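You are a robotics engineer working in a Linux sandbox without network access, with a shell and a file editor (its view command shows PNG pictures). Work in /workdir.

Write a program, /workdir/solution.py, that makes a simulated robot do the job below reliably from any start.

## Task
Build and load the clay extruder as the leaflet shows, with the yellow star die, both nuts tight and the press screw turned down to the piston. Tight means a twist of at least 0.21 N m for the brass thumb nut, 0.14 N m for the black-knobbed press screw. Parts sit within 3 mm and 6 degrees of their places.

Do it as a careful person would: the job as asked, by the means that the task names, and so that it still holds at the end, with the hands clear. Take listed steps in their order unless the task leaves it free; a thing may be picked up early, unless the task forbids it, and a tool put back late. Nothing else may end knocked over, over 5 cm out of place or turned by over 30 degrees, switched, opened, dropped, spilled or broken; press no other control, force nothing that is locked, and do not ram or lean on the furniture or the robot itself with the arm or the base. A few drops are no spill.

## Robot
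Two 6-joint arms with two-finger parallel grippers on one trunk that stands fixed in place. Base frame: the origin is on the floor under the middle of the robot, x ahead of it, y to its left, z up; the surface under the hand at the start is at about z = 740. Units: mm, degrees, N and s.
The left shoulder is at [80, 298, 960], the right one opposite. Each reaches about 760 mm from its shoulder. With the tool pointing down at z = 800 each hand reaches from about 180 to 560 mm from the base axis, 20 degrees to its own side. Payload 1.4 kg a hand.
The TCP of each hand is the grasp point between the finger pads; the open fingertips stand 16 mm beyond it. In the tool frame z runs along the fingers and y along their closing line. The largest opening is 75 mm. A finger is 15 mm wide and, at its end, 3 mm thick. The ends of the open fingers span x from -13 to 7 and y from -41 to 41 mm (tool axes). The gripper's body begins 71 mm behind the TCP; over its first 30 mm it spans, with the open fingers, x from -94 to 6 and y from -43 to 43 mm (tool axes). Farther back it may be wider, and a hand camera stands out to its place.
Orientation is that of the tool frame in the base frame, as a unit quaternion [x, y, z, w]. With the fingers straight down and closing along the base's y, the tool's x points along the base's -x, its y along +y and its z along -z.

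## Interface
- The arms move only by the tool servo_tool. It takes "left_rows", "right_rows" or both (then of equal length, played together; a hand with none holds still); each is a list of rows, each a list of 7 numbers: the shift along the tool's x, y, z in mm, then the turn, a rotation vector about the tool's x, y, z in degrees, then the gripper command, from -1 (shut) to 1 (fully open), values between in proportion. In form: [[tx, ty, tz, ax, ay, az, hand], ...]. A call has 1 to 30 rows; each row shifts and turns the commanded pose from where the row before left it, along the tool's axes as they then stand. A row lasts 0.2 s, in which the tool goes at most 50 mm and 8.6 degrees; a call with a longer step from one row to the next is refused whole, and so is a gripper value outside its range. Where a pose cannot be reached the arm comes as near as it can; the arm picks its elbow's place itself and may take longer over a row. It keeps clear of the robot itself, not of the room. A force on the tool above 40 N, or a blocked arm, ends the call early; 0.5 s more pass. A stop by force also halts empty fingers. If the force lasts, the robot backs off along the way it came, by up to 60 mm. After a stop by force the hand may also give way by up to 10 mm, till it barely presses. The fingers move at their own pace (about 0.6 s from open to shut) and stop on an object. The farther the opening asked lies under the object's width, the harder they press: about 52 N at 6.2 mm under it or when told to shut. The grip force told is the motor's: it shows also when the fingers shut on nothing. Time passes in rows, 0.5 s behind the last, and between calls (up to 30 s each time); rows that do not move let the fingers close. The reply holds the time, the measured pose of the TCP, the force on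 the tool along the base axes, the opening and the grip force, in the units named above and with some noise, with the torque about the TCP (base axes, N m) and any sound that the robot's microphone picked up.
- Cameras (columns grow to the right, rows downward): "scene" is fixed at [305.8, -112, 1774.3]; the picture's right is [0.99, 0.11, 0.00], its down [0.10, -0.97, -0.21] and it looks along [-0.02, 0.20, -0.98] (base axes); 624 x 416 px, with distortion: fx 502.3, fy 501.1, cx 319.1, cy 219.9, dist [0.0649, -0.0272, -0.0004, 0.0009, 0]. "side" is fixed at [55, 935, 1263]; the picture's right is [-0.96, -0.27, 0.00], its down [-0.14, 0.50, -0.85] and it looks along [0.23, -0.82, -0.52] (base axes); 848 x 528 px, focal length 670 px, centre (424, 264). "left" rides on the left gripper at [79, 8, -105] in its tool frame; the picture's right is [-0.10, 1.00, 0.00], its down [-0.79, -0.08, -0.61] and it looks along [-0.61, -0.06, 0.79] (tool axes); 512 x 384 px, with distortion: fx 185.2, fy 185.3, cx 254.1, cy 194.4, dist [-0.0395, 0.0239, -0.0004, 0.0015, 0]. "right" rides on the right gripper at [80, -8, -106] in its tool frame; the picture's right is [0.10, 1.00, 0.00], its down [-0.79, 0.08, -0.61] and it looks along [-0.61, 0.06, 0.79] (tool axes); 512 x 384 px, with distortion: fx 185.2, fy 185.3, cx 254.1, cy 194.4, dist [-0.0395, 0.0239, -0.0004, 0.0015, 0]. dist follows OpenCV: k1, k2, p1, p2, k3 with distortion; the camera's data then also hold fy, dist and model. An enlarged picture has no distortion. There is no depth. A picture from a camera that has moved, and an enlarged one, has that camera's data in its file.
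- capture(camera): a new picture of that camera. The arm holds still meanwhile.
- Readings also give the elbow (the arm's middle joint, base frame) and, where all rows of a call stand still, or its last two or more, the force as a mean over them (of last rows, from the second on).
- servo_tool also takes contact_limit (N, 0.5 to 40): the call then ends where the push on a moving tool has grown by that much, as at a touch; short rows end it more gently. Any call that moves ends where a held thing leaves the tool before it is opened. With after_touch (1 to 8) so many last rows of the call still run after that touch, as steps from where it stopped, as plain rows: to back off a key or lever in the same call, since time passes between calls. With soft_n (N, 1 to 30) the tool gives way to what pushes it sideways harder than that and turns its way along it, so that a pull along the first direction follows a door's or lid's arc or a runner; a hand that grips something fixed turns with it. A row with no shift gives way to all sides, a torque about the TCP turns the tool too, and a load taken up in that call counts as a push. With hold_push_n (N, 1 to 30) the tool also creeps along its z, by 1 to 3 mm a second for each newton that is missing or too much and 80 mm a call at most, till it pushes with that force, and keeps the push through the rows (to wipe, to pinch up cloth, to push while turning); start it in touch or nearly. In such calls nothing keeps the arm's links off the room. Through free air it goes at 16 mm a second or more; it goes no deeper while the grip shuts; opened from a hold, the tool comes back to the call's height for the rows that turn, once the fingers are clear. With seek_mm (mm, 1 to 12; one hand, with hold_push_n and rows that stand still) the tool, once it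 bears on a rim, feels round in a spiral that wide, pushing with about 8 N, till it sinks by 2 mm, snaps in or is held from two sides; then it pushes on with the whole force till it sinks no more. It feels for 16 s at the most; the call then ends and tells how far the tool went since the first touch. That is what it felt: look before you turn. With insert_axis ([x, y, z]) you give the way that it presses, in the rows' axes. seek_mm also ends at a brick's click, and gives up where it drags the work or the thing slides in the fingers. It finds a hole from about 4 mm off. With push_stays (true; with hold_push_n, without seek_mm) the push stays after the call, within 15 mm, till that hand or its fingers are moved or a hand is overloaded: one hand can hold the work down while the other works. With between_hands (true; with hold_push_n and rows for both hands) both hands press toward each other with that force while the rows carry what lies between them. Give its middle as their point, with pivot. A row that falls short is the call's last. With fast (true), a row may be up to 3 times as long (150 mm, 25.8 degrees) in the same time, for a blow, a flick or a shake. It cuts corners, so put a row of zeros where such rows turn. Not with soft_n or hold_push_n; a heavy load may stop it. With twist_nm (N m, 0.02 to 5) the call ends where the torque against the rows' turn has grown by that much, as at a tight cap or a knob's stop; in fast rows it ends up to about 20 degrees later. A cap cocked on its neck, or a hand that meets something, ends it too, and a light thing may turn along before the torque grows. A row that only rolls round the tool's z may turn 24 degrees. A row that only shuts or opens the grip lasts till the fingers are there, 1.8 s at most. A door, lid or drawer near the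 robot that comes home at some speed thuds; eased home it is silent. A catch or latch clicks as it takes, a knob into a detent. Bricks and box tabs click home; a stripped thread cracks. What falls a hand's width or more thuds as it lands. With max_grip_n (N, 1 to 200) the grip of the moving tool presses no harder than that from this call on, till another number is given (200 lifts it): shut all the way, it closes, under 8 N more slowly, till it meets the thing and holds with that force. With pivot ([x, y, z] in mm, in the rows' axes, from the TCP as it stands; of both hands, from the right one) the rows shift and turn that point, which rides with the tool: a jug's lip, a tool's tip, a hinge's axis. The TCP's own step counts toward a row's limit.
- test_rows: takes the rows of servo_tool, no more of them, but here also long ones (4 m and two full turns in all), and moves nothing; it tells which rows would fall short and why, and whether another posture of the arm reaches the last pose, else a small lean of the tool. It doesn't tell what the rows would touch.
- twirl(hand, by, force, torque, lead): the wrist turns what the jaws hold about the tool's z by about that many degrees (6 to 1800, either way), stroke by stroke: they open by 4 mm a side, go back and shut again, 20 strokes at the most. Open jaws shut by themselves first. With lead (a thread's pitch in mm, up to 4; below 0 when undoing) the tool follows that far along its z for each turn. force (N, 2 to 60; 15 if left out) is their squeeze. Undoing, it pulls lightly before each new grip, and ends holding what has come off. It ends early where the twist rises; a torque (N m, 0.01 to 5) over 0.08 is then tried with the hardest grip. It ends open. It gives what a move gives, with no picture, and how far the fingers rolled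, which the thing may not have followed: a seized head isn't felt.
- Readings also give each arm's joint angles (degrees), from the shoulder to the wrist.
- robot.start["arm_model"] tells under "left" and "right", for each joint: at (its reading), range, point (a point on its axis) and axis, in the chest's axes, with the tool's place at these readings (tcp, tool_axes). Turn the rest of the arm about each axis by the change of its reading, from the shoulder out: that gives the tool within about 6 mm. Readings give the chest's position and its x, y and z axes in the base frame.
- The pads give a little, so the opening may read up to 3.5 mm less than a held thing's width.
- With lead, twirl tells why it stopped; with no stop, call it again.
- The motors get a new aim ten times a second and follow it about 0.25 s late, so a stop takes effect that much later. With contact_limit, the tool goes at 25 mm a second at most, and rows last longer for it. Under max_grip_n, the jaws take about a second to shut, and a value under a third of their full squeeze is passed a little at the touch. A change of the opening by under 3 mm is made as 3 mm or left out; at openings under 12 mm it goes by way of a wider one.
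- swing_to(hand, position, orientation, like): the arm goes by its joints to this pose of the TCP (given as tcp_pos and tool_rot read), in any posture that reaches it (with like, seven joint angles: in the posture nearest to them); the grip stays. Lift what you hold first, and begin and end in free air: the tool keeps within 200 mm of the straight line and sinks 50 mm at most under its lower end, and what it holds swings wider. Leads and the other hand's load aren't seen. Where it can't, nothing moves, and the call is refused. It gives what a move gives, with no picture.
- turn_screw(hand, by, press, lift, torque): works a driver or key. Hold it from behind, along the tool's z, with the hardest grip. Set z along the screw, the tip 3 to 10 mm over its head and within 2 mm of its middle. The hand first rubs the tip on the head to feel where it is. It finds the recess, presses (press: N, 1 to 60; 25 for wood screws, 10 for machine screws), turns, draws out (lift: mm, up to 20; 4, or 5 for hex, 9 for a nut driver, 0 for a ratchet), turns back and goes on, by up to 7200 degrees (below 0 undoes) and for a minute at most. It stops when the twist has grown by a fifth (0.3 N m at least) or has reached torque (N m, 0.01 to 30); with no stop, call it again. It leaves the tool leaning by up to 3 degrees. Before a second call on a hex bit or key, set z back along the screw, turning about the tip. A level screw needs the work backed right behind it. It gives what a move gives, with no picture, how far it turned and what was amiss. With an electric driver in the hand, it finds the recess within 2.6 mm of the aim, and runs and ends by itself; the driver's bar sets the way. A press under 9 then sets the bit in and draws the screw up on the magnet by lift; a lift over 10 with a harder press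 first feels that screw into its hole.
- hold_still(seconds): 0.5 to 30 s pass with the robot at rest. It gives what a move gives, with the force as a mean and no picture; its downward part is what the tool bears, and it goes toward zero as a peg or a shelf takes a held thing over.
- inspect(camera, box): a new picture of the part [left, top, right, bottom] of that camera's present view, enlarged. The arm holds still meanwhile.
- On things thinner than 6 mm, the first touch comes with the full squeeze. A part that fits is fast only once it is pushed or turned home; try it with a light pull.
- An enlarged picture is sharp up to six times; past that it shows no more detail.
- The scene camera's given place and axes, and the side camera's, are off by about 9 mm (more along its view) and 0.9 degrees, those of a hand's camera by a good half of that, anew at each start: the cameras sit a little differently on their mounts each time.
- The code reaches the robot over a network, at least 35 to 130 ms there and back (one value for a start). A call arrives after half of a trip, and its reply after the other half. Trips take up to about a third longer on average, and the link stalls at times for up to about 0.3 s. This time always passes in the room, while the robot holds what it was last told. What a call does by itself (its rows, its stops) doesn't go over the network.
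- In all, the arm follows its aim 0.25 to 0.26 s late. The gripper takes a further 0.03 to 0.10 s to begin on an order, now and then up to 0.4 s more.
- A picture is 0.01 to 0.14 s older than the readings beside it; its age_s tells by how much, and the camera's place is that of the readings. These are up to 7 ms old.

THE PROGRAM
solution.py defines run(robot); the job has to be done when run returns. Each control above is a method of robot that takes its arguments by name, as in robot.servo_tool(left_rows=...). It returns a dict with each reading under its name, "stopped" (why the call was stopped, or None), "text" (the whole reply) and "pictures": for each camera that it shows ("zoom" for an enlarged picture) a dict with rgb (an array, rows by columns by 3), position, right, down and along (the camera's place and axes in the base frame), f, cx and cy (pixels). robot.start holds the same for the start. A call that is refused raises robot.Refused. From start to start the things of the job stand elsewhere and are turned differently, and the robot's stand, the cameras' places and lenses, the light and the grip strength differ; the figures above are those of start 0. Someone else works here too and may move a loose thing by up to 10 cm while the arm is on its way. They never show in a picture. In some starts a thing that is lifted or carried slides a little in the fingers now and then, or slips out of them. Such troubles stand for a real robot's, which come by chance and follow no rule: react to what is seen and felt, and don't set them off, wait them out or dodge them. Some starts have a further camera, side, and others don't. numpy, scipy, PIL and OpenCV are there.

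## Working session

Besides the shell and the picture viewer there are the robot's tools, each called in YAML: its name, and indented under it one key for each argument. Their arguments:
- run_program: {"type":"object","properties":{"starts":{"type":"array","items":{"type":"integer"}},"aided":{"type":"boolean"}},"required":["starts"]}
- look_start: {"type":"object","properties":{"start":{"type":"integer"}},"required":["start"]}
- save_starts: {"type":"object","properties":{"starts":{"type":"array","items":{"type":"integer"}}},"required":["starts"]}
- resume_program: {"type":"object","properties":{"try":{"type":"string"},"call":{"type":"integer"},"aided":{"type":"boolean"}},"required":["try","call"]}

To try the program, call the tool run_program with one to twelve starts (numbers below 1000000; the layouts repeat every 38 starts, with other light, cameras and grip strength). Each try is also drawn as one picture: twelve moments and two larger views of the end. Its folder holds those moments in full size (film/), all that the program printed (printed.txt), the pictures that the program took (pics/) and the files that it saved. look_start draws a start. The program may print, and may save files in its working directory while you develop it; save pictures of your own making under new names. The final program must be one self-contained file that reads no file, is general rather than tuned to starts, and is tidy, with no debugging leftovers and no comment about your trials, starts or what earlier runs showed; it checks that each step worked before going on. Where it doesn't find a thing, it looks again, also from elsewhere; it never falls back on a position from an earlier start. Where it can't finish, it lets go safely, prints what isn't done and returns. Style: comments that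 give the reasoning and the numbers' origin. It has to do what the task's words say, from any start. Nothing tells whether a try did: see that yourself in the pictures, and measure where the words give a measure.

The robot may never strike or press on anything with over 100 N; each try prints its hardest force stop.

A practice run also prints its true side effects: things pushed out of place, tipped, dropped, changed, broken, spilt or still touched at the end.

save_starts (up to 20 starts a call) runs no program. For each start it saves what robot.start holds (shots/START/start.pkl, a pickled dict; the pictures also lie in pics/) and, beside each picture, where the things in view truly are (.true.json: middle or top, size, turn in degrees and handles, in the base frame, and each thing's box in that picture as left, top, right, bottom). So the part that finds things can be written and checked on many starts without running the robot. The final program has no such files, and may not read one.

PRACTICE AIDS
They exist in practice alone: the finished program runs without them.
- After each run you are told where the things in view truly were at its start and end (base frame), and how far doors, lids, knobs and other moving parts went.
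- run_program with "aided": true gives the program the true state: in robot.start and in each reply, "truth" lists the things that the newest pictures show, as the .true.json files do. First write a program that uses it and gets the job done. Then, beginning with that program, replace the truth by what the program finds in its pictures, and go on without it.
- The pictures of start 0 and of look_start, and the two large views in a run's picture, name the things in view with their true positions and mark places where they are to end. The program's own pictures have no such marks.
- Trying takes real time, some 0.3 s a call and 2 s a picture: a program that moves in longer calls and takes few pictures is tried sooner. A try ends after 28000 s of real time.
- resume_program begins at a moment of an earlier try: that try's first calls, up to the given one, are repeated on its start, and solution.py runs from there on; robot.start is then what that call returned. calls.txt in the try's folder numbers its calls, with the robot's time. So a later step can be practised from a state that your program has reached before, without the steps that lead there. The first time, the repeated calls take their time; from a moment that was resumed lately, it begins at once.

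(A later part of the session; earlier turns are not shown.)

```bash
cd /workdir && cat src/00_head.py src/10_poses.py src/20_shapes.py
```

```text
"""Builds and loads the clay extruder in the leaflet's order.

The scene camera finds the parts roughly. Each hand camera is calibrated on the
stand and its board, and then measures each part before it is gripped, in the
fingers and at its seat, by fitting the part's edges to enlarged pictures.

Lengths are in mm, angles in degrees. Poses are 4 x 4 matrices in the stand's
frame unless said otherwise: its origin lies on the board under the middle of
the stand, z points up and y along the line of the two rods.
"""
from collections import namedtuple
from functools import cached_property, lru_cache
from itertools import product

import cv2
import numpy as np
from scipy.spatial.transform import Rotation


# ---------------------------------------------------------------------- poses

def pose(axes=np.eye(3), at=(0, 0, 0)):
    T = np.eye(4)
    T[:3, :3], T[:3, 3] = axes, at
    return T


def shift(x=0, y=0, z=0):
    return pose(at=(x, y, z))


def turn(i, j, degrees):
    """The turn that takes axis i toward axis j."""
    T = np.eye(4)
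    T[i, i] = T[j, j] = np.cos(np.radians(degrees))
    T[j, i] = np.sin(np.radians(degrees))
    T[i, j] = -T[j, i]
    return T


def Rx(degrees):
    return turn(1, 2, degrees)


def Ry(degrees):
    return turn(2, 0, degrees)


def Rz(degrees):
    return turn(0, 1, degrees)


def inv(T):
    return pose(T[:3, :3].T, -T[:3, :3].T @ T[:3, 3])


def apply(T, points):
    return np.asarray(points, float) @ T[:3, :3].T + T[:3, 3]


def twist(x):
    """The pose, or stack of poses, for a shift and a rotation vector."""
    x = np.asarray(x, float)
    T = np.zeros(x.shape[:-1] + (4, 4))
    T[..., :3, :3] = Rotation.from_rotvec(x[..., 3:], degrees=True).as_matrix()
    T[..., :3, 3], T[..., 3, 3] = x[..., :3], 1
    return T


def untwist(T):
    return np.r_[T[:3, 3], Rotation.from_matrix(T[:3, :3]).as_rotvec(degrees=True)]


def adjoint(T):
    """Carries a small twist from T's own frame into its parent's frame."""
    A = np.zeros((6, 6))
    A[:3, :3] = A[3:, 3:] = T[:3, :3]
    A[:3, 3:] = np.radians(np.cross(np.eye(3), T[:3, 3])) @ T[:3, :3]
    return A


def carried(cov, T):
    return adjoint(T) @ cov @ adjoint(T).T


def spread(*sigmas):
    """The covariance of a twist: six sigmas, or one each for shift and turn."""
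    return np.diag(np.square(np.repeat(sigmas, 6 // len(sigmas)), dtype=float))


def norm(v):
    return np.linalg.norm(v, axis=-1)


def lean(T):
    """How far T's z axis is from pointing straight up."""
    return np.degrees(np.arccos(np.clip(T[2, 2], -1, 1)))


def heading(T):
    return np.degrees(np.arctan2(T[1, 0] - T[0, 1], T[0, 0] + T[1, 1]))


# --------------------------------------------------------------------- shapes

class Box:
    def __init__(self, half_x, half_y, bottom, top, x=0, y=0):
        self.low = np.array([x - half_x, y - half_y, bottom], float)
        self.high = np.array([x + half_x, y + half_y, top], float)

    def span(self, start, way):
        """How far along each ray the solid begins and ends."""
        a, b = (self.low - start) / way, (self.high - start) / way
        return np.minimum(a, b).max(1), np.maximum(a, b).min(1)

    def distance(self, points):
        d = np.maximum(self.low - points, points - self.high)
        return norm(np.maximum(d, 0)) + np.minimum(d.max(1), 0)


class Cylinder(Box):
    def __init__(self, radius, bottom, top, x=0, y=0):
        super().__init__(radius, radius, bottom, top, x, y)
        self.radius, self.axis = radius, np.array([x, y], float)

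    def span(self, start, way):
        off, flat = start[:, :2] - self.axis, way[:, :2]
        a, b = (flat ** 2).sum(1), (off * flat).sum(1)
        root = np.sqrt(np.maximum(b * b - a * ((off ** 2).sum(1) - self.radius ** 2), 0))
        low, high = ((z[2] - start[:, 2]) / way[:, 2] for z in (self.low, self.high))
        return (np.maximum((-b - root) / a, np.minimum(low, high)),
                np.minimum((-b + root) / a, np.maximum(low, high)))

    def distance(self, points):
        out = np.hypot(*(points[:, :2] - self.axis).T) - self.radius
        up = np.maximum(self.low[2] - points[:, 2], points[:, 2] - self.high[2])
        return np.hypot(np.maximum(out, 0), np.maximum(up, 0)) + np.minimum(np.maximum(out, up), 0)


class Shape:
    """Solids, which block the view and the hand, and the edges that a picture shows.

    An edge point is a row of place, direction and weight; the weight is lower
    for edges that shadows and reflections often spoil.
    """

    def __init__(self, *solids, holes=()):
        self.solids, self.holes = solids, holes
        self.fixed, self.walls, self.rims = np.zeros((0, 7)), [], []
        self.low = np.min([s.low for s in solids], 0)
        self.high = np.max([s.high for s in solids], 0)
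        self.corners = np.array(np.meshgrid(*zip(self.low, self.high))).reshape(3, 8).T
        self.middle, self.reach = (self.low + self.high) / 2, norm(self.high - self.low) / 2

    def curve(self, points, ways, weight=1):
        rows = np.c_[points, ways / norm(ways)[:, None], np.full(len(points), weight)]
        self.fixed = np.vstack([self.fixed, rows])
        return self

    def line(self, a, b, weight=1):
        way = np.subtract(b, a)
        n = int(np.clip(norm(way) / 4, 3, 30))
        return self.curve(a + np.outer((np.arange(n) + .5) / n, way), np.tile(way, (n, 1)), weight)

    def rectangle(self, half_x, half_y, z, x=0, y=0, weight=1):
        ends = [(x + half_x * i, y + half_y * j, z) for i, j in ((1, 1), (-1, 1), (-1, -1), (1, -1))]
        for k in range(4):
            self.line(ends[k], ends[k - 1], weight)
        return self

    def circle(self, radius, z, x=0, y=0, weight=1):
        a = np.linspace(0, 2 * np.pi, 48 if radius > 12 else 24, endpoint=False)
        points = np.c_[x + radius * np.cos(a), y + radius * np.sin(a), z + 0 * a]
        return self.curve(points, np.c_[-np.sin(a), np.cos(a), 0 * a], weight)

    def wall(self, radius, bottom, top, x=0, y=0, weight=1):
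        """A round wall, whose two outlines depend on where it is seen from."""
        n = int(np.clip((top - bottom) / 3, 3, 20))
        self.walls.append((x, y, radius, bottom + (top - bottom) * (np.arange(n) + .5) / n, weight))
        return self

    def rim(self, points, face):
        """A closed edge of a black thing, which shows well only where it is the outline.
        Face is 1 if the flat side next to it looks up, and -1 if down."""
        ways = np.roll(points, -1, 0) - np.roll(points, 1, 0)
        self.rims.append((slice(len(self.fixed), len(self.fixed) + len(points)), face))
        return self.curve(points, ways)

    def edges(self, eye):
        rows = [self.fixed.copy()]
        for span, face in self.rims:
            rim = rows[0][span]
            toward = eye - rim[:, :3]
            rim[:, 6] *= np.where((toward * rim[:, :3])[:, :2].sum(1) * face * toward[:, 2] < 0, 1, .1)
        for x, y, radius, heights, weight in self.walls:
            toward = np.arctan2(eye[1] - y, eye[0] - x)
            aside = np.arccos(min(radius / (np.hypot(eye[0] - x, eye[1] - y) + 1e-9), 1))
            for a in (toward + aside, toward - aside) if aside > .5 else ():
                row = [x + radius * np.cos(a), y + radius * np.sin(a), 0, 0, 0, 1, weight]
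                rows.append(row + np.outer(heights, np.eye(7)[2]))
        return np.vstack(rows)

    def hides(self, points, eye):
        """Which points lie behind more than a graze of the solids."""
        length = norm(eye - points)
        way = (eye - points) / length[:, None] + 1e-9
        inside = np.zeros(len(points))
        for solid in self.solids:
            a, b = solid.span(points, way)
            a, b = np.maximum(a, 0), np.minimum(b, length)
            inside += np.maximum(b - a, 0)
            for hole in self.holes:
                c, d = hole.span(points, way)
                inside -= np.maximum(np.minimum(d, b) - np.maximum(c, a), 0)
        return inside > 1.5

    def distance(self, points):
        return np.min([solid.distance(points) for solid in self.solids], 0)

    @cached_property
    def skin(self):
        """Points all over the outside, to test it against other things."""
        points = [self.fixed[:, :3]]
        for x, y, radius, heights, _ in self.walls:
            a, z = (g.ravel() for g in np.meshgrid(np.arange(12) * np.pi / 6, heights[::2]))
            points.append(np.c_[x + radius * np.cos(a), y + radius * np.sin(a), z])
        return np.vstack(points)


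class Thing:
    """A shape at a place."""

    def __init__(self, shape, place=np.eye(4)):
        self.shape, self.place = shape, place

    @property
    def middle(self):
        return apply(self.place, self.shape.middle)

    def surround(self, margin):
        corners = self.shape.corners
        return apply(self.place, corners + margin * np.sign(corners - self.shape.middle))

    def distance(self, points):
        return self.shape.distance(apply(inv(self.place), points))


class Group:
    """Things that are fitted as one, in the frame of the first."""

    def __init__(self, *things):
        self.members = [(thing.shape, inv(things[0].place) @ thing.place) for thing in things]
        self.middle, self.reach = things[0].shape.middle, things[0].shape.reach

    def edges(self, eye):
        rows = [(shape.edges(apply(inv(at), eye)), at) for shape, at in self.members]
        return np.vstack([np.c_[apply(at, e[:, :3]), e[:, 3:6] @ at[:3, :3].T, e[:, 6]] for e, at in rows])

    def hides(self, points, eye):
        return np.any([shape.hides(apply(inv(at), points), apply(inv(at), eye)) for shape, at in self.members], 0)


# All sizes below were measured by fitting these models to enlarged pictures.
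TABLE = -12                     # the board is 12 thick
BOARD = Box(150, 380, TABLE, 0, x=-45)
BLOCK = Box(30, 30, 0, 30, x=45, y=-200)
RODS, ROD_TOP, ROD_NECK = (57, -57), 151.1, 134.3     # a rod is thinner above its neck


def stand_shape():
    posts = [Cylinder(r, z0, z1, y=y) for y in RODS for r, z0, z1 in ((8.9, 12, 42), (3.8, 42, 151))]
    s = Shape(Box(48, 85, 0, 12), *posts)
    s.rectangle(48, 85, 12).rectangle(48, 85, 0, weight=.3).rectangle(26, 26, 12, weight=.5)
    for y in RODS:
        s.circle(9, 42, y=y).wall(9, 17, 42, y=y, weight=.3)
        s.wall(3.9, 42, 137, y=y).wall(3.9, 137, 149, y=y).circle(3.05, ROD_TOP, y=y, weight=.5)
    return s


def bench_shape():
    """The board with its wooden block, and the stand where it is at the start."""
    stand = stand_shape()
    s = Shape(BLOCK, *stand.solids)
    s.fixed, s.walls = stand.fixed, stand.walls
    s.rectangle(150, 380, 0, x=-45, weight=.7)
    return s.rectangle(30, 30, 30, 45, -200, weight=.5).circle(6.45, 30, 45, -200)


def tile_shape():
    s = Shape(Box(24.9, 24.9, .9, 11.1), Box(24.1, 24.1, 0, 12))      # its edges are rounded
    for half, z in ((24.1, 0), (24.9, .9), (24.9, 11.1), (24.1, 12)):
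        s.rectangle(half, half, z, weight=.7)
    return s


def holder_shape():
    s = Shape(Box(72, 29, 0, 12), holes=(Cylinder(23.7, 8, 12), Cylinder(15, 0, 8)))
    s.rectangle(72, 29, 12).rectangle(72, 29, 0, weight=.4)
    s.circle(23.7, 12).circle(23.7, 8, weight=.4).circle(15, 8).circle(15, 0, weight=.4)
    for x in RODS:
        s.circle(4.7, 12, x).circle(4.7, 0, x)
    return s


def puck_shape(radius, height, inset, rise):
    """A cylinder whose rims are chamfered by inset and rise."""
    s = Shape(Cylinder(radius, rise, height - rise), Cylinder(radius - inset, 0, rise),
              Cylinder(radius - inset, height - rise, height))
    for face, rim in ((0, rise), (height, height - rise)):
        s.circle(radius - inset, face, weight=.7).circle(radius, rim, weight=.7)
    return s.wall(radius, rise, height - rise)


def barrel_shape():
    s = Shape(Cylinder(27.5, 0, 60), holes=(Cylinder(20, 9, 60), Cylinder(23.7, 0, 9)))
    s.circle(27.5, 60).circle(20, 60).wall(27.5, 9, 60).circle(27.8, 8.1).circle(27.8, 2.1)
    return s.circle(27.5, 0, weight=.4).circle(23.7, 0)


def spacer_shape():
    s = Shape(Cylinder(7.8, 0, 74)).wall(7.8, 0, 74)
    return s.circle(7.8, 74).circle(4.3, 74).circle(7.8, 0).circle(4.3, 0)


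def yoke_shape():
    s = Shape(Box(72, 18, 0, 10), Cylinder(12.7, 10, 15))
    s.rectangle(72, 18, 10).rectangle(72, 18, 0, weight=.4)
    s.circle(12.7, 15).circle(12.7, 10, weight=.5).circle(6.3, 15).circle(6.3, 0)
    for x in RODS:
        s.circle(4.55, 10, x).circle(4.55, 0, x)
    return s


def nut_shape():
    s = Shape(Cylinder(14.5, 5, 15), Cylinder(7.5, 0, 5)).wall(14.5, 5, 15).wall(7.5, 0, 5)
    s.circle(14.5, 15).circle(14.5, 5, weight=.6).circle(4.25, 15)
    return s.circle(7.5, 0).circle(7.5, 5).circle(4.7, 0)


def screw_shape():
    s = Shape(Cylinder(20.5, 57.7, 72), Cylinder(5, 0, 53), Cylinder(11, 53, 57.7))
    s.wall(5.4, 2, 52).circle(3.7, 0, weight=.3).circle(9, 53.2, weight=.3).wall(22.3, 57.7, 69.5)
    a = np.arange(60) * np.pi / 30
    out, along = np.c_[np.cos(a), np.sin(a), 0 * a], np.c_[-np.sin(a), np.cos(a), 0 * a]
    for z in 3.3 + 4 * np.arange(12):       # the thread's crests
        s.curve(5.5 * out[::6] + (0, 0, z), along[::6], .7)
    for z, radius, face in ((72, 18.7, 1), (69.5, 21.7, 1), (57.7, 21.7, -1)):      # the six-lobed knob
        s.rim((radius + 1.3 * np.cos(6 * a))[:, None] * out + (0, 0, z), face)
    return s


STAND, BENCH = stand_shape(), bench_shape()
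GROUND = Thing(Shape(BOARD, Box(900, 900, TABLE - 50, TABLE)))
# The leaflet is an A3 card that leans back by 30 degrees; its origin is the middle of its foot.
LEAFLET = Shape(Box(152, 210, -6, 0, x=152)).rectangle(152, 210, 0, x=152)
LEAFLET_LEAN = Ry(-60.3)
# The slab that the arms stand on, in the robot's base frame.
PLATFORM = Shape(Box(121, 435, 790, 862, x=40))
```

```bash
cd /workdir && cat src/30_vision.py src/45_hand.py
```

```text
# --------------------------------------------------------------- edge fitting

Fit = namedtuple("Fit", "pose cov score count")


class View:
    """One picture and its lens."""

    def __init__(self, picture):
        self.rgb = np.ascontiguousarray(np.asarray(picture["rgb"])[..., :3])
        self.size = np.array(self.rgb.shape[1::-1])
        self.f = float(picture["f"])
        self.centre = np.array([picture["cx"], picture["cy"]]) - .5   # pixel middles are whole here
        # The root evens out the contrast between dark and bright regions.
        self.tone = np.sqrt(cv2.GaussianBlur(self.rgb.astype(np.float32), (0, 0), .8) + 10)
        self.maps = {}

    def project(self, points):
        return points[..., :2] / np.maximum(points[..., 2:], 1) * self.f + self.centre

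    def shows(self, pixels):
        inside = (pixels > 2) & (pixels < self.size - 3)
        return inside[..., 0] & inside[..., 1]

    def sample(self, image, pixels):
        flat = pixels.reshape(len(pixels), -1, 2).astype(np.float32)
        values = cv2.remap(image, flat, None, cv2.INTER_LINEAR, borderMode=cv2.BORDER_REPLICATE)
        return values.reshape(*pixels.shape[:-1], -1)

    def edge_maps(self, blur):
        """For eight directions, how clear an edge runs near each pixel (0 to 1)."""
        if blur not in self.maps:
            image = cv2.GaussianBlur(self.tone, (0, 0), blur / 2)
            gx, gy = (cv2.Sobel(image, cv2.CV_32F, *d) / 4 for d in ((1, 0), (0, 1)))
            xx, xy, yy = (cv2.transform(g, np.ones((1, 3))) for g in (gx * gx, gx * gy, gy * gy))
            maps = []
            for a in np.arange(8) * np.pi / 4:
                excess = (xx - yy) * float(np.cos(a)) + xy * float(2 * np.sin(a))
                clear = np.maximum(excess, 0)
                clear /= clear + (xx + yy - excess) / 2 + 1 / blur
                maps.append(cv2.GaussianBlur(clear, (0, 0), blur * .7))
            self.maps[blur] = np.array(maps)
        return self.maps[blur]

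    def rate(self, poses, edges, blur):
        """How well the edges meet those of the picture, for each of many poses."""
        axes = poses[:, :3, :3].transpose(0, 2, 1)
        points = edges[:, :3] @ axes + poses[:, None, :3, 3]
        pixels = self.project(points)
        ways = self.project(points + .1 * edges[:, 3:6] @ axes) - pixels
        across = np.round(np.arctan2(ways[..., 0], -ways[..., 1]) * 8 / np.pi).astype(int) % 8
        at = np.clip(np.round(pixels).astype(int), 0, self.size - 1)
        values = np.where(self.shows(pixels), self.edge_maps(blur)[across, at[..., 1], at[..., 0]], .1)
        return values @ edges[:, 6] / edges[:, 6].sum()

    def steps(self, T, edges, reach):
        """The steps of colour across each edge point: their offsets (px), how clear
        they are, and how the point's own offset changes with a twist of T."""
        points, ways = apply(T, edges[:, :3]), edges[:, 3:6] @ T[:3, :3].T
        pixels = self.project(points)
        along = self.project(points + .1 * ways) - pixels
        along /= norm(along)[:, None] + 1e-12
        across = np.c_[-along[:, 1], along[:, 0]]
        offsets = np.arange(-reach - 1., reach + 2)
        grid = (pixels[:, None, None] + offsets[:, None, None] * across[:, None, None]
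                + np.array([-1.5, 0, 1.5])[:, None] * along[:, None, None])
        colours = self.sample(self.tone, grid).mean(2)
        slope = norm(colours[:, 2:] - colours[:, :-2])
        before, here, after = slope[:, :-2], slope[:, 1:-1], slope[:, 2:]
        peak = (here >= before) & (here > after)
        between = peak * (before - after) / np.minimum(2 * (before - 2 * here + after), -1e-6)
        depth = points[:, 2:]
        pull = self.f / depth * np.c_[across, -(across * points[:, :2] / depth).sum(1)] @ T[:3, :3]
        jacobian = np.c_[pull, np.radians(np.cross(edges[:, :3], pull))]
        return offsets[2:-2] + between, peak * here ** 2 / (here ** 2 + 1), jacobian


class Sight:
    """Pictures from one place of a camera, and the things that may stand in the way.

    Poses of shapes are in the camera's frame in visible, search and fit.
    """

    def __init__(self, views, camera, doubt, hiders):
        self.views, self.camera, self.doubt, self.hiders = views, camera, doubt, hiders

    def visible(self, shape, T, but=None):
        edges = shape.edges(inv(T)[:3, 3])
        points = apply(T, edges[:, :3])
        keep = (points[:, 2] > 20) & np.any([v.shows(v.project(points)) for v in self.views], 0)
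        world = inv(self.camera)
        others = [(h.shape, world @ h.place) for h in self.hiders if h is not but]
        for other, at in [(shape, T)] + others:
            rays = points[keep] / norm(points[keep])[:, None]
            if (norm(np.cross(rays, apply(at, other.middle))) < other.reach).any():
                local = inv(at)
                keep[keep] = ~other.hides(apply(local, points[keep]), local[:3, 3])
        return edges[keep]

    def rate(self, shape, places, blur):
        """How well the shape fits at each of many places (stand's frame), seen with a blur in mm."""
        view, poses = self.views[0], inv(self.camera) @ places
        edges = np.random.default_rng(0).permutation(self.visible(shape, poses[0]))[:70]
        if len(edges) < 8:
            return np.full(len(places), .1)
        return view.rate(poses, edges, int(np.clip(blur * view.f / poses[0, 2, 3], 2, 10)))

    def search(self, shape, guess, cov, but=None, tries=1500):
        """The merit and pose of the best of many random poses about the guess, narrowed down in rounds."""
        view, random = self.views[0], np.random.default_rng(0)
        edges = self.visible(shape, guess, but)
        edges = random.permutation(edges[view.shows(view.project(apply(guess, edges[:, :3])))])[:140]
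        if len(edges) < 8:
            return 0, guess
        root = np.linalg.cholesky(cov)
        draws = np.vstack([np.zeros(6), random.normal(size=(tries, 6))])
        for blur, scatter in ((5, .3), (3, .15), (2, .07), (2, 0)):
            merit = view.rate(guess @ twist(draws @ root.T), edges, blur) - .002 * norm(draws) ** 2
            best = draws[np.argsort(-merit)[:tries // 50]]
            draws = np.repeat(best, 25, 0)
            draws = np.vstack([best, draws + scatter * random.normal(size=draws.shape)])
        return merit.max(), guess @ twist(root @ best[0])

    def fit(self, shape, guess, cov, start=None, but=None, widths=(4, 2.5, 1.5, 1, 1)):
        """Draws the shape's edges onto the nearest steps of colour, ever more choosily.

        The score is the share of the edge points that end on a clear step.
        """
        T, prior = guess if start is None else start, np.linalg.inv(cov)
        for width in widths:
            edges = self.visible(shape, T, but)
            shown = [edges[v.shows(v.project(apply(T, edges[:, :3])))] for v in self.views]
            weight = np.vstack(shown)[:, 6]
            if len(weight) < 8:
                return Fit(guess, cov, 0, 0)
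            found = [v.steps(T, e, int(3 * width + 2)) for v, e in zip(self.views, shown) if len(e)]
            offsets, clear, jacobian = (np.vstack(part) for part in zip(*found))
            gone, step = untwist(inv(guess) @ T), np.zeros(6)
            for _ in range(4):
                miss = offsets - (jacobian @ step)[:, None]
                share = clear * np.exp(-.5 * (miss / width) ** 2)
                total = share.sum(1)
                trust = weight * total / (total + .25) / (2 * width) ** 2
                information = jacobian.T @ (jacobian * trust[:, None]) + prior
                pull = jacobian.T @ (trust * (share * miss).sum(1) / (total + 1e-9))
                step += np.linalg.solve(information, pull - prior @ (gone + step))
            T = T @ twist(step)
        return Fit(T, np.linalg.inv(information), weight @ share.max(1) / weight.sum(), weight.sum())

    def find(self, shape, guess, cov, but=None, wide=False):
        """Fits a shape in the stand's frame; cov is the doubt about the guess in its own axes.

        Blur makes a thing look some tenths of a mm too large or small, so that part
        of its seeming distance is taken for an illusion and removed again.
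        """
        guess = inv(self.camera) @ guess
        cov = cov + carried(self.doubt, inv(guess))
        ray = np.r_[shape.middle - inv(guess)[:3, 3], 0, 0, 0] * .35 / shape.reach
        loose = cov + np.outer(ray, ray)
        fits = [self.fit(shape, guess, loose, guess, but)]
        if wide:
            start = self.search(shape, guess, loose, but)[1]
            fits += [self.fit(shape, guess, loose, start, but, widths) for widths in ((4, 2.5, 1.5, 1), (1.5, 1, 1))]
        best = max(fits, key=lambda found: found.score)
        moved = cov @ np.linalg.solve(loose, untwist(inv(guess) @ best.pose))
        return best._replace(pose=self.camera @ guess @ twist(moved))

    def find_camera(self, wide=False):
        """Fits the bench, before anything is touched, and so tells where the camera truly is."""
        found = self.find(BENCH, np.eye(4), spread(.01, .001), wide=wide)
        camera = inv(found.pose) @ self.camera
        return found._replace(pose=camera, cov=carried(found.cov, inv(camera)))


def camera_place(picture):
    """Where the robot believes the camera to be, in its base frame."""
    axes = np.array([picture["right"], picture["down"], picture["along"]], float).T
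    return pose(Rotation.from_matrix(axes).as_matrix(), picture["position"])


def zoom(robot, name, points=None, margin=1.15):
    """A picture without distortion of these points (camera's frame), or of the whole view."""
    lens = robot.start["pictures"][name]
    size = np.array(np.shape(lens["rgb"])[1::-1])
    low, high = np.zeros(2), size
    if points is not None:
        pixels = points[:, :2] / np.maximum(points[:, 2:], 20) * lens["f"] + [lens["cx"], lens["cy"]]
        low, high = np.clip(pixels.min(0), 0, size), np.clip(pixels.max(0), 0, size)
        half = size / 2 * np.clip(margin * ((high - low) / size).max(), 1 / 6, 1)
        middle = np.clip((low + high) / 2, half, size - half)
        low, high = middle - half, middle + half
    box = [int(round(v)) for v in (*low, *high)]
    return View(robot.inspect(camera=name, box=box)["pictures"]["zoom"])


# ------------------------------------------------------------ the hand's bulk

# A finger is a wedge, measured in pictures (tool axes): at each z, its back edge's x and its thickness.
FINGER_Z = (-67, -60, -52, -48, -38, -20, 1, 15.7)
FINGER_BACK = (-97, -97, -97, -80, -60, -40, -20, -6.5)
FINGER_THICK = (25, 25, 22, 21, 17.5, 11, 7, 3)
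FINGER_FRONT = 6.3


@lru_cache
def finger_shape(width):
    """Both fingers as stacks of boxes, a little too large, for what they hide."""
    boxes = []
    for z0, z1 in ((-60, -40), (-40, -20), (-20, -2), (-2, 8), (8, 17.5)):
        back, thick = np.interp(z0, FINGER_Z, FINGER_BACK) - 1, np.interp(z0, FINGER_Z, FINGER_THICK) + 2
        front = FINGER_FRONT + 1.5
        boxes += [Box((front - back) / 2, thick / 2, z0, z1, (front + back) / 2, y * (width + thick - 2) / 2)
                  for y in (-1, 1)]
    return Shape(*boxes)


def ball_grid(xs, ys, zs, radius):
    points = np.array(np.meshgrid(xs, ys, zs)).reshape(3, -1).T
    return np.c_[points, np.full(len(points), radius)]


@lru_cache
def hand_balls(width):
    """The hand as balls (x, y, z, radius) in the tool's frame; the fingers' are mere points."""
    balls = []
    for z in np.linspace(FINGER_Z[0], FINGER_Z[-1], 21):
        back, thick = np.interp(z, FINGER_Z, FINGER_BACK), np.interp(z, FINGER_Z, FINGER_THICK)
        xs = np.linspace(back, FINGER_FRONT, int((FINGER_FRONT - back) / 6) + 2)
        for side in (-1, 1):
            balls.append(ball_grid(xs, side * (width / 2 + thick), z, 0))
            balls.append(ball_grid(xs[[0, -1]], side * (width / 2 + thick * np.array([0, .33, .67])), z, 0))
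            balls.append(ball_grid(xs[1:-1:2], side * width / 2, z, 0))
    balls += [ball_grid(np.linspace(-87, 1, 10), np.linspace(-35, 35, 8), (-68, -78), 8),   # body
              ball_grid(-44, 0, np.linspace(-95, -185, 7), 31),                             # motor
              ball_grid(-80, (-12, 12), (-90, -105), 14),                                   # its plug
              ball_grid(np.linspace(-10, 75, 10), (-4, 4), -121, 8),                        # stalk
              ball_grid(88, (-8, 8), -116, 28)]                                             # camera
    return np.vstack(balls)


def arm_balls(frames, width):
    """The hand, the wrist's motors and the forearm as balls, for the arm's true frames."""
    hand = hand_balls(round(width))
    wrist = [apply(frames[4], (68, 0, 0)), *np.linspace(frames[2, :3, 3], frames[3, :3, 3], 5),
             frames[4, :3, 3]]
    return np.vstack([np.c_[apply(frames[6], hand[:, :3]), hand[:, 3]], np.c_[wrist, np.full(7, 45)]])


def clearance(balls, things, enough=30):
    """The least gap between the balls and the things, counted up to enough."""
    points, radii = balls[:, :3], balls[:, 3]
    least = enough
    for thing in things:
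        corners = apply(thing.place, thing.shape.corners)
        outside = np.maximum(corners.min(0) - points, points - corners.max(0))
        near = np.maximum(np.maximum(outside[:, 0], outside[:, 1]), outside[:, 2]) - radii < least
        if near.any():
            least = min(least, (thing.distance(points[near]) - radii[near]).min())
    return least
```

```bash
cd /workdir && cat src/40_arm.py
```

```text
# ------------------------------------------------------------------- the arms

# The links' lengths and the joints' ranges are those of robot.start["arm_model"].
SHOULDERS = {"left": shift(60, 300, 960), "right": shift(60, -300, 960)}
UPPER, FORE, WRIST, HAND = 264, (245, 0, 60), 74, (-44, 0, -166.3)
LOWEST = np.array([-140, -88, -66, -178, -88, -118.])   # the elbow is straight at -76
HIGHEST = np.array([140, 118, 85, -2, 88, 118.])
DOWN = Ry(180)
PADS = (0, 0, 10)       # the middle of the finger pads, in the tool's frame


def links(q):
    """The frames of the six joints and of the tool, from the shoulder's frame."""
    frames = [Rz(q[0])]
    for step in (shift(20) @ Ry(q[1]), shift(z=UPPER) @ Ry(q[2]), shift(*FORE) @ Ry(q[3]),
                 shift(z=-WRIST) @ Rx(q[4]), Rz(q[5]), shift(*HAND) @ DOWN):
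        frames.append(frames[-1] @ step)
    return np.array(frames)


def joint_axes(frames):
    return frames[np.arange(6), :3, [2, 1, 1, 1, 0, 2]]


def jacobian_at(frames, T):
    """The twist of T, in its own axes, for a degree of each joint."""
    axes = joint_axes(frames)
    sweep = np.radians(np.cross(axes, T[:3, 3] - frames[:6, :3, 3]))
    return np.c_[sweep @ T[:3, :3], axes @ T[:3, :3]].T


def joints_for(T):
    """The joint angles for a tool pose or a stack of them; not a number beyond reach."""
    axes = T[..., :3, :3] @ DOWN[:3, :3]
    wrist = T[..., :3, 3] - axes @ HAND
    swing = np.arctan2(wrist[..., 1], wrist[..., 0])
    c, s = np.cos(swing)[..., None], np.sin(swing)[..., None]
    out, side = c * axes[..., 0, :] + s * axes[..., 1, :], c * axes[..., 1, :] - s * axes[..., 0, :]
    pitch = np.arctan2(out[..., 2], axes[..., 2, 2])
    x = norm(wrist[..., :2]) - 20 + WRIST * np.sin(pitch)
    z = wrist[..., 2] + WRIST * np.cos(pitch)
    fore = norm(FORE)
    cosine = (x * x + z * z - UPPER ** 2 - fore ** 2) / (2 * UPPER * fore)
    bend = np.arccos(np.where(abs(cosine) < 1, cosine, np.nan))
    shoulder = np.arctan2(x, z) - np.arctan2(fore * np.sin(bend), UPPER + fore * cosine)
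    elbow = bend - np.arctan2(FORE[0], FORE[2])
    return np.degrees(np.stack([swing, shoulder, elbow, pitch - shoulder - elbow,
                                -np.arcsin(np.clip(side[..., 2], -1, 1)),
                                np.arctan2(side[..., 0], side[..., 1])], -1))


def room(q):
    """How far the joints are from the nearest end of their ranges; negative beyond reach."""
    return np.nan_to_num(np.minimum(q - LOWEST, HIGHEST - q).min(-1), nan=-99)


def weight_torques(frames):
    """The torques (N m) of the links' weight, from rough masses (kg) of an arm of this size."""
    at, axes = frames[:, :3, 3], joint_axes(frames)
    masses = np.array([1.3, 1, .45, .4, .35, .6])
    places = np.array([(at[1] + at[2]) / 2, (at[2] + at[3]) / 2, at[3], at[4],
                       *apply(frames[6], [(-44, 0, -130), (-35, 0, -75)])])
    borne = np.array([2, 3, 3, 4, 5, 6]) > np.arange(6)[:, None]
    moments = (borne * masses) @ places - (borne @ masses)[:, None] * at[:6]
    return (np.cross(moments, [0, 0, -9.81e-3]) * axes).sum(1)


class Calibration:
    """Where an arm truly is for given readings.

    Five groups of six numbers explain the difference to about 0.3 mm: the joints'
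    zero errors, their sag per N m of weight, their flex per degree that they trail
    the command, and twists of the shoulder and of the camera on its mount.
    """
    USUAL = np.r_[np.zeros(6), 0, .04, 0, .3, .7, 0, .35, .06, .04, .06, .22, .15, np.zeros(12)]
    SIGMA = np.r_[np.full(6, 2.5), .01, .03, .03, .25, .4, .1, .12, .05, .05, .08, .1, .1,
                  15, 15, 15, 1.2, 1.2, 1.2, 6, 6, 8, .6, .6, .6]
    REST = spread(.35, .08)     # what the model leaves unexplained at the camera

    def __init__(self, shoulder, mount):
        self.given_shoulder, self.given_mount = shoulder, mount
        self.values, self.cov = self.USUAL.copy(), np.diag(self.SIGMA ** 2)
        self.records = []
        self.update()

    def update(self):
        self.zero, self.sag, self.flex, at_shoulder, at_mount = self.values.reshape(5, 6)
        self.shoulder = self.given_shoulder @ twist(at_shoulder)
        self.mount = self.given_mount @ twist(at_mount)

    def error(self, q, trail):
        return self.zero + self.sag * weight_torques(links(q)) + self.flex * trail

    def frames(self, q, trail):
        return self.shoulder @ links(q + self.error(q, trail))

    def camera(self, q, trail):
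        """The camera's pose, and its twist for a unit of each value."""
        frames = self.frames(q, trail)
        camera = frames[6] @ self.mount
        joints = jacobian_at(frames, camera)
        return camera, np.hstack([joints, joints * weight_torques(links(q)), joints * trail,
                                  adjoint(inv(camera) @ self.shoulder), np.eye(6)])

    def learn(self, q, trail, camera, information):
        """Adds a measured camera pose and solves again, distrusting those that disagree."""
        information = information @ np.linalg.inv(np.eye(6) + self.REST @ information)
        self.records.append((q, trail, camera, information))
        for attempt in range(3):
            total = np.diag(self.SIGMA ** -2.)
            pull = total @ (self.USUAL - self.values)
            for q, trail, camera, information in self.records:
                model, slopes = self.camera(q, trail)
                miss = untwist(inv(model) @ camera)
                weight = 1 / (1 + (miss @ information @ miss) / 30) if attempt else 1
                total += weight * slopes.T @ information @ slopes
                pull += weight * slopes.T @ information @ miss
            self.cov = np.linalg.inv(total)
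            self.values = self.values + self.cov @ pull
            self.update()


class Arm:
    """One arm, steered by its joint readings so that the true tool gets where it should."""

    # How far (degrees) friction leaves each joint behind its command, as measured in free air.
    FRICTION = np.array([.2, .65, .45, .5, .45, .45])
    STIFFNESS = np.array([80, 80, 80, 10, 10, 10])      # N m a radian, measured under a known weight

    def __init__(self, robot, name):
        self.robot, self.name = robot, name
        self.read(robot.start)
        self.command, self.opening, self.held = self.q.copy(), 75., None
        read_tool = SHOULDERS[name] @ links(self.q)[6]
        mount = inv(read_tool) @ camera_place(robot.start["pictures"][name])
        self.model = Calibration(SHOULDERS[name], mount)
        self.lag = np.array([-self.FRICTION, self.FRICTION])    # after a move down, and up

    def read(self, reply):
        """Blends the joint and tool readings, which are rounded in different ways."""
        self.reply = {key[len(self.name) + 1:]: v for key, v in reply.items() if key.startswith(self.name)}
        j, side = self.reply["joint angles"], 1 if self.name == "left" else -1
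        q = np.array([-side * j[0], j[1], j[3] - 90, j[4] - 90, side * (j[5] - 90), side * j[6]])
        frames = SHOULDERS[self.name] @ links(q)
        tool = pose(Rotation.from_quat(self.reply["tool_rot"]).as_matrix(), self.reply["tcp_pos"])
        noise = np.repeat([.1, .06], 3)
        slopes = jacobian_at(frames, frames[6]) / noise[:, None]
        miss = untwist(inv(frames[6]) @ tool) / noise
        self.q = q + np.linalg.solve(slopes.T @ slopes + np.eye(6) / .04 ** 2, slopes.T @ miss)

    @property
    def width(self):
        return self.reply["grip_width"]

    def grips(self, width):
        """Whether the shut fingers hold something that wide; the pads give by up to 3.5 mm."""
        return -3.5 < self.width - width < 2

    @property
    def trail(self):
        return self.q - self.command

    @property
    def tool(self):
        return self.model.frames(self.q, self.trail)[6]

    def rough_joints(self, T):
        return joints_for(inv(self.model.shoulder) @ T) - self.model.zero

    def joints(self, T):
        """The readings at which the true tool is at T."""
        q = self.rough_joints(T)
        if room(q) < -3:
            raise Setback("a pose is out of reach")
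        return q + self.model.zero - self.model.error(q, self.trail)

    def send(self, commands, **options):
        """Plays one row for each set of joint commands."""
        grip = float(np.clip(self.opening / 37.5 - 1, -1, 1))
        for first in range(0, len(commands), 30):
            batch = commands[first:first + 30]
            tools = [links(q)[6] for q in (self.command, *batch)]
            rows = [[*map(float, untwist(inv(a) @ b)), grip] for a, b in zip(tools, tools[1:])]
            try:
                reply = self.robot.servo_tool(**{self.name + "_rows": rows}, **options)
            except self.robot.Refused as refusal:
                raise Setback(f"a move was refused: {refusal}") from None
            self.read(reply)
            self.command = np.array(batch[-1])
            if reply["stopped"]:
                self.command = self.q.copy()
                raise Setback(f"the {self.name} arm was stopped: {reply['stopped']}")

    def bend(self, q, force, at):
        """How far the command must lead for a force at a point given in the tool's frame."""
        frames = self.model.shoulder @ links(q)
        slopes = jacobian_at(frames, pose(at=apply(frames[6], at)))[:3]
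        return np.degrees(np.degrees(slopes.T @ force) / 1000 / self.STIFFNESS)

    def lead(self, q, step):
        """The command that ends a step of the joints at q, against friction and the load.

        Every move comes with a tremor of some tenths of a degree. A joint that is to
        stay is commanded to the middle of its friction band, where that can't shift it.
        """
        share = np.clip(step / .3, -1, 1) * np.where(abs(step) > 1, 1, .85)
        command = q + self.lag.mean(0) + share * (self.lag[1] - self.lag[0]) / 2
        return command + self.bend(q, (0, 0, self.held.kind.weight), self.held.middle) if self.held else command

    def follow(self, waypoints, pace=35, push=0, **options):
        """Goes through the waypoints (readings) at a pace in mm a row, eased in and out."""
        steps = np.diff([self.q, *waypoints], axis=0)
        path = [self.command] + [self.lead(q, step) + self.bend(q, (0, 0, -push), PADS)
                                 for q, step in zip(waypoints, steps)]
        fine = np.vstack([np.linspace(a, b, int(abs(b - a).max() / 2) + 1, endpoint=False)
                          for a, b in zip(path, path[1:])] + [path[-1]])
        tools = [links(q)[6] for q in fine]
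        moves = np.array([untwist(inv(a) @ b) for a, b in zip(tools, tools[1:])])
        effort = np.maximum(norm(moves[:, :3]) / pace, norm(moves[:, 3:]) / np.clip(pace / 2, 3, 7))
        done = np.r_[0, np.cumsum(effort + 1e-9)]
        n = int(np.ceil(done[-1] + min(2, 2 * done[-1])))
        speed = np.minimum(np.minimum(np.arange(n), np.arange(n)[::-1]) + 1, 3)
        at = np.cumsum(speed) / speed.sum() * done[-1]
        self.send(np.transpose([np.interp(at, done, column) for column in fine.T]), **options)

    def go(self, goal, pace=35):
        """One move through free air, from which the joints' present friction is learnt."""
        step = goal - self.q
        self.follow([goal], pace)
        if norm((links(goal) - links(self.q))[6, :3, 3]) > 16:
            say('   BLOCKED goal', goal, 'q', self.q, 'command', self.command, 'lag', self.lag.ravel())
            raise Setback(f"something is in the {self.name} hand's way")
        short = np.clip(goal - self.q, -1, 1)
        far = abs(step) > 1
        self.lag += short * np.where(far, np.where([step < 0, step > 0], .55, .15), .25)
        band = np.clip((self.lag[1] - self.lag[0]) / 2, .4 * self.FRICTION, 2 * self.FRICTION)
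        self.lag = np.clip(self.lag.mean(0), -2, 2) + [-band, band]

    def axes_at(self, T):
        """Level axes at T, with x along the arm's reach, in which direction it is least exact."""
        way = (T - self.model.shoulder)[:2, 3]
        return shift(*T[:3, 3]) @ Rz(np.degrees(np.arctan2(way[1], way[0])))

    def settle(self, T, within, point=np.eye(4), tries=6):
        """Corrects until the point (a pose in the tool's frame) is where T puts it: within
        so much along the reach, across it and in height, and turned by less than a degree."""
        scale = 1 / np.r_[within, 1.5, 1.5, 1]
        for attempt in range(tries + 1):
            here = self.axes_at(self.tool @ point)
            miss = untwist(inv(here) @ T @ inv(self.tool) @ here) * scale
            if norm(miss) < 1 or attempt == tries:
                break
            goal = self.joints(T)
            if norm(miss / scale) < 6:
                slopes = jacobian_at(self.model.frames(self.q, self.trail), here)
                goal = self.q + fewest_steps(slopes * scale[:, None], miss)
            self.go(goal, pace=12)
        say('    settled', attempt, miss / scale)
        return norm(miss) < 1

    def bear(self, T, force, at, rows=3):
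        """Moves in touch with something: to T, pushing with the force at a point of the tool's frame."""
        goal = self.joints(T)
        command = self.lead(goal, goal - self.q) + self.bend(goal, force, at)
        self.send(np.linspace(self.command, command, rows + 1)[1:])

    def twist_on(self, point, step):
        """The clockwise torque (N m) that the hand puts on an upright axis through the point.

        The joints are springs, so their lag tells it more finely than the force reading.
        """
        slopes = jacobian_at(self.model.frames(self.q, self.trail), pose(at=point))
        slopes[:3] = np.degrees(slopes[:3]) / 1000
        lag = np.radians(self.lead(self.q, step) - self.command)
        compliance = slopes.T / self.STIFFNESS[:, None] / np.radians(.3)
        prior = np.diag(np.array([3, 3, 3, .08, .08, 2]) ** -2.)
        return np.linalg.solve(compliance.T @ compliance + prior, compliance.T @ lag / np.radians(.3))

    def relax(self):
        """Takes away what push is left, so that the hand stays put when it lets go."""
        self.send(np.linspace(self.command, self.q + self.lag.mean(0), 3)[1:])

    def grip(self, opening, **options):
        self.opening = opening
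        self.send([self.command], **options)

    def look(self, hiders, *regions):
        """Pictures of the regions: each some points, or None for the whole view."""
        camera, slopes = self.model.camera(self.q, self.trail)
        doubt = 3 * (slopes @ self.model.cov @ slopes.T + self.model.REST)
        views = [zoom(self.robot, self.name, r if r is None else apply(inv(camera), r)) for r in regions]
        return Sight(views, camera, doubt, [*hiders, Thing(finger_shape(round(self.width)), self.tool)])


def fewest_steps(slopes, miss):
    """Joint steps that remove most of a miss. Each joint that moves stops a little
    off (the sigmas below, in degrees), so only those worth that risk take part."""
    risk = norm(slopes.T * np.array([.08, .2, .25, .2, .12, .15])[:, None]) ** 2
    best, least = np.zeros(6), np.inf
    for subset in range(1, 64):
        used = np.array([subset >> j & 1 for j in range(6)], bool)
        A = slopes[:, used]
        step = np.linalg.solve(A.T @ A + np.diag(risk[used]), A.T @ miss)
        cost = norm(miss - A @ step) ** 2 + risk[used] @ (1 + step ** 2)
        if cost < least and abs(step).min() > .06:
            best, least = np.zeros(6), cost
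            best[used] = step
    return best


class Setback(Exception):
    """A step did not go as planned; the job looks again and tries anew."""



class Stuck(Setback):
    """The hand or its load does not come free."""
```

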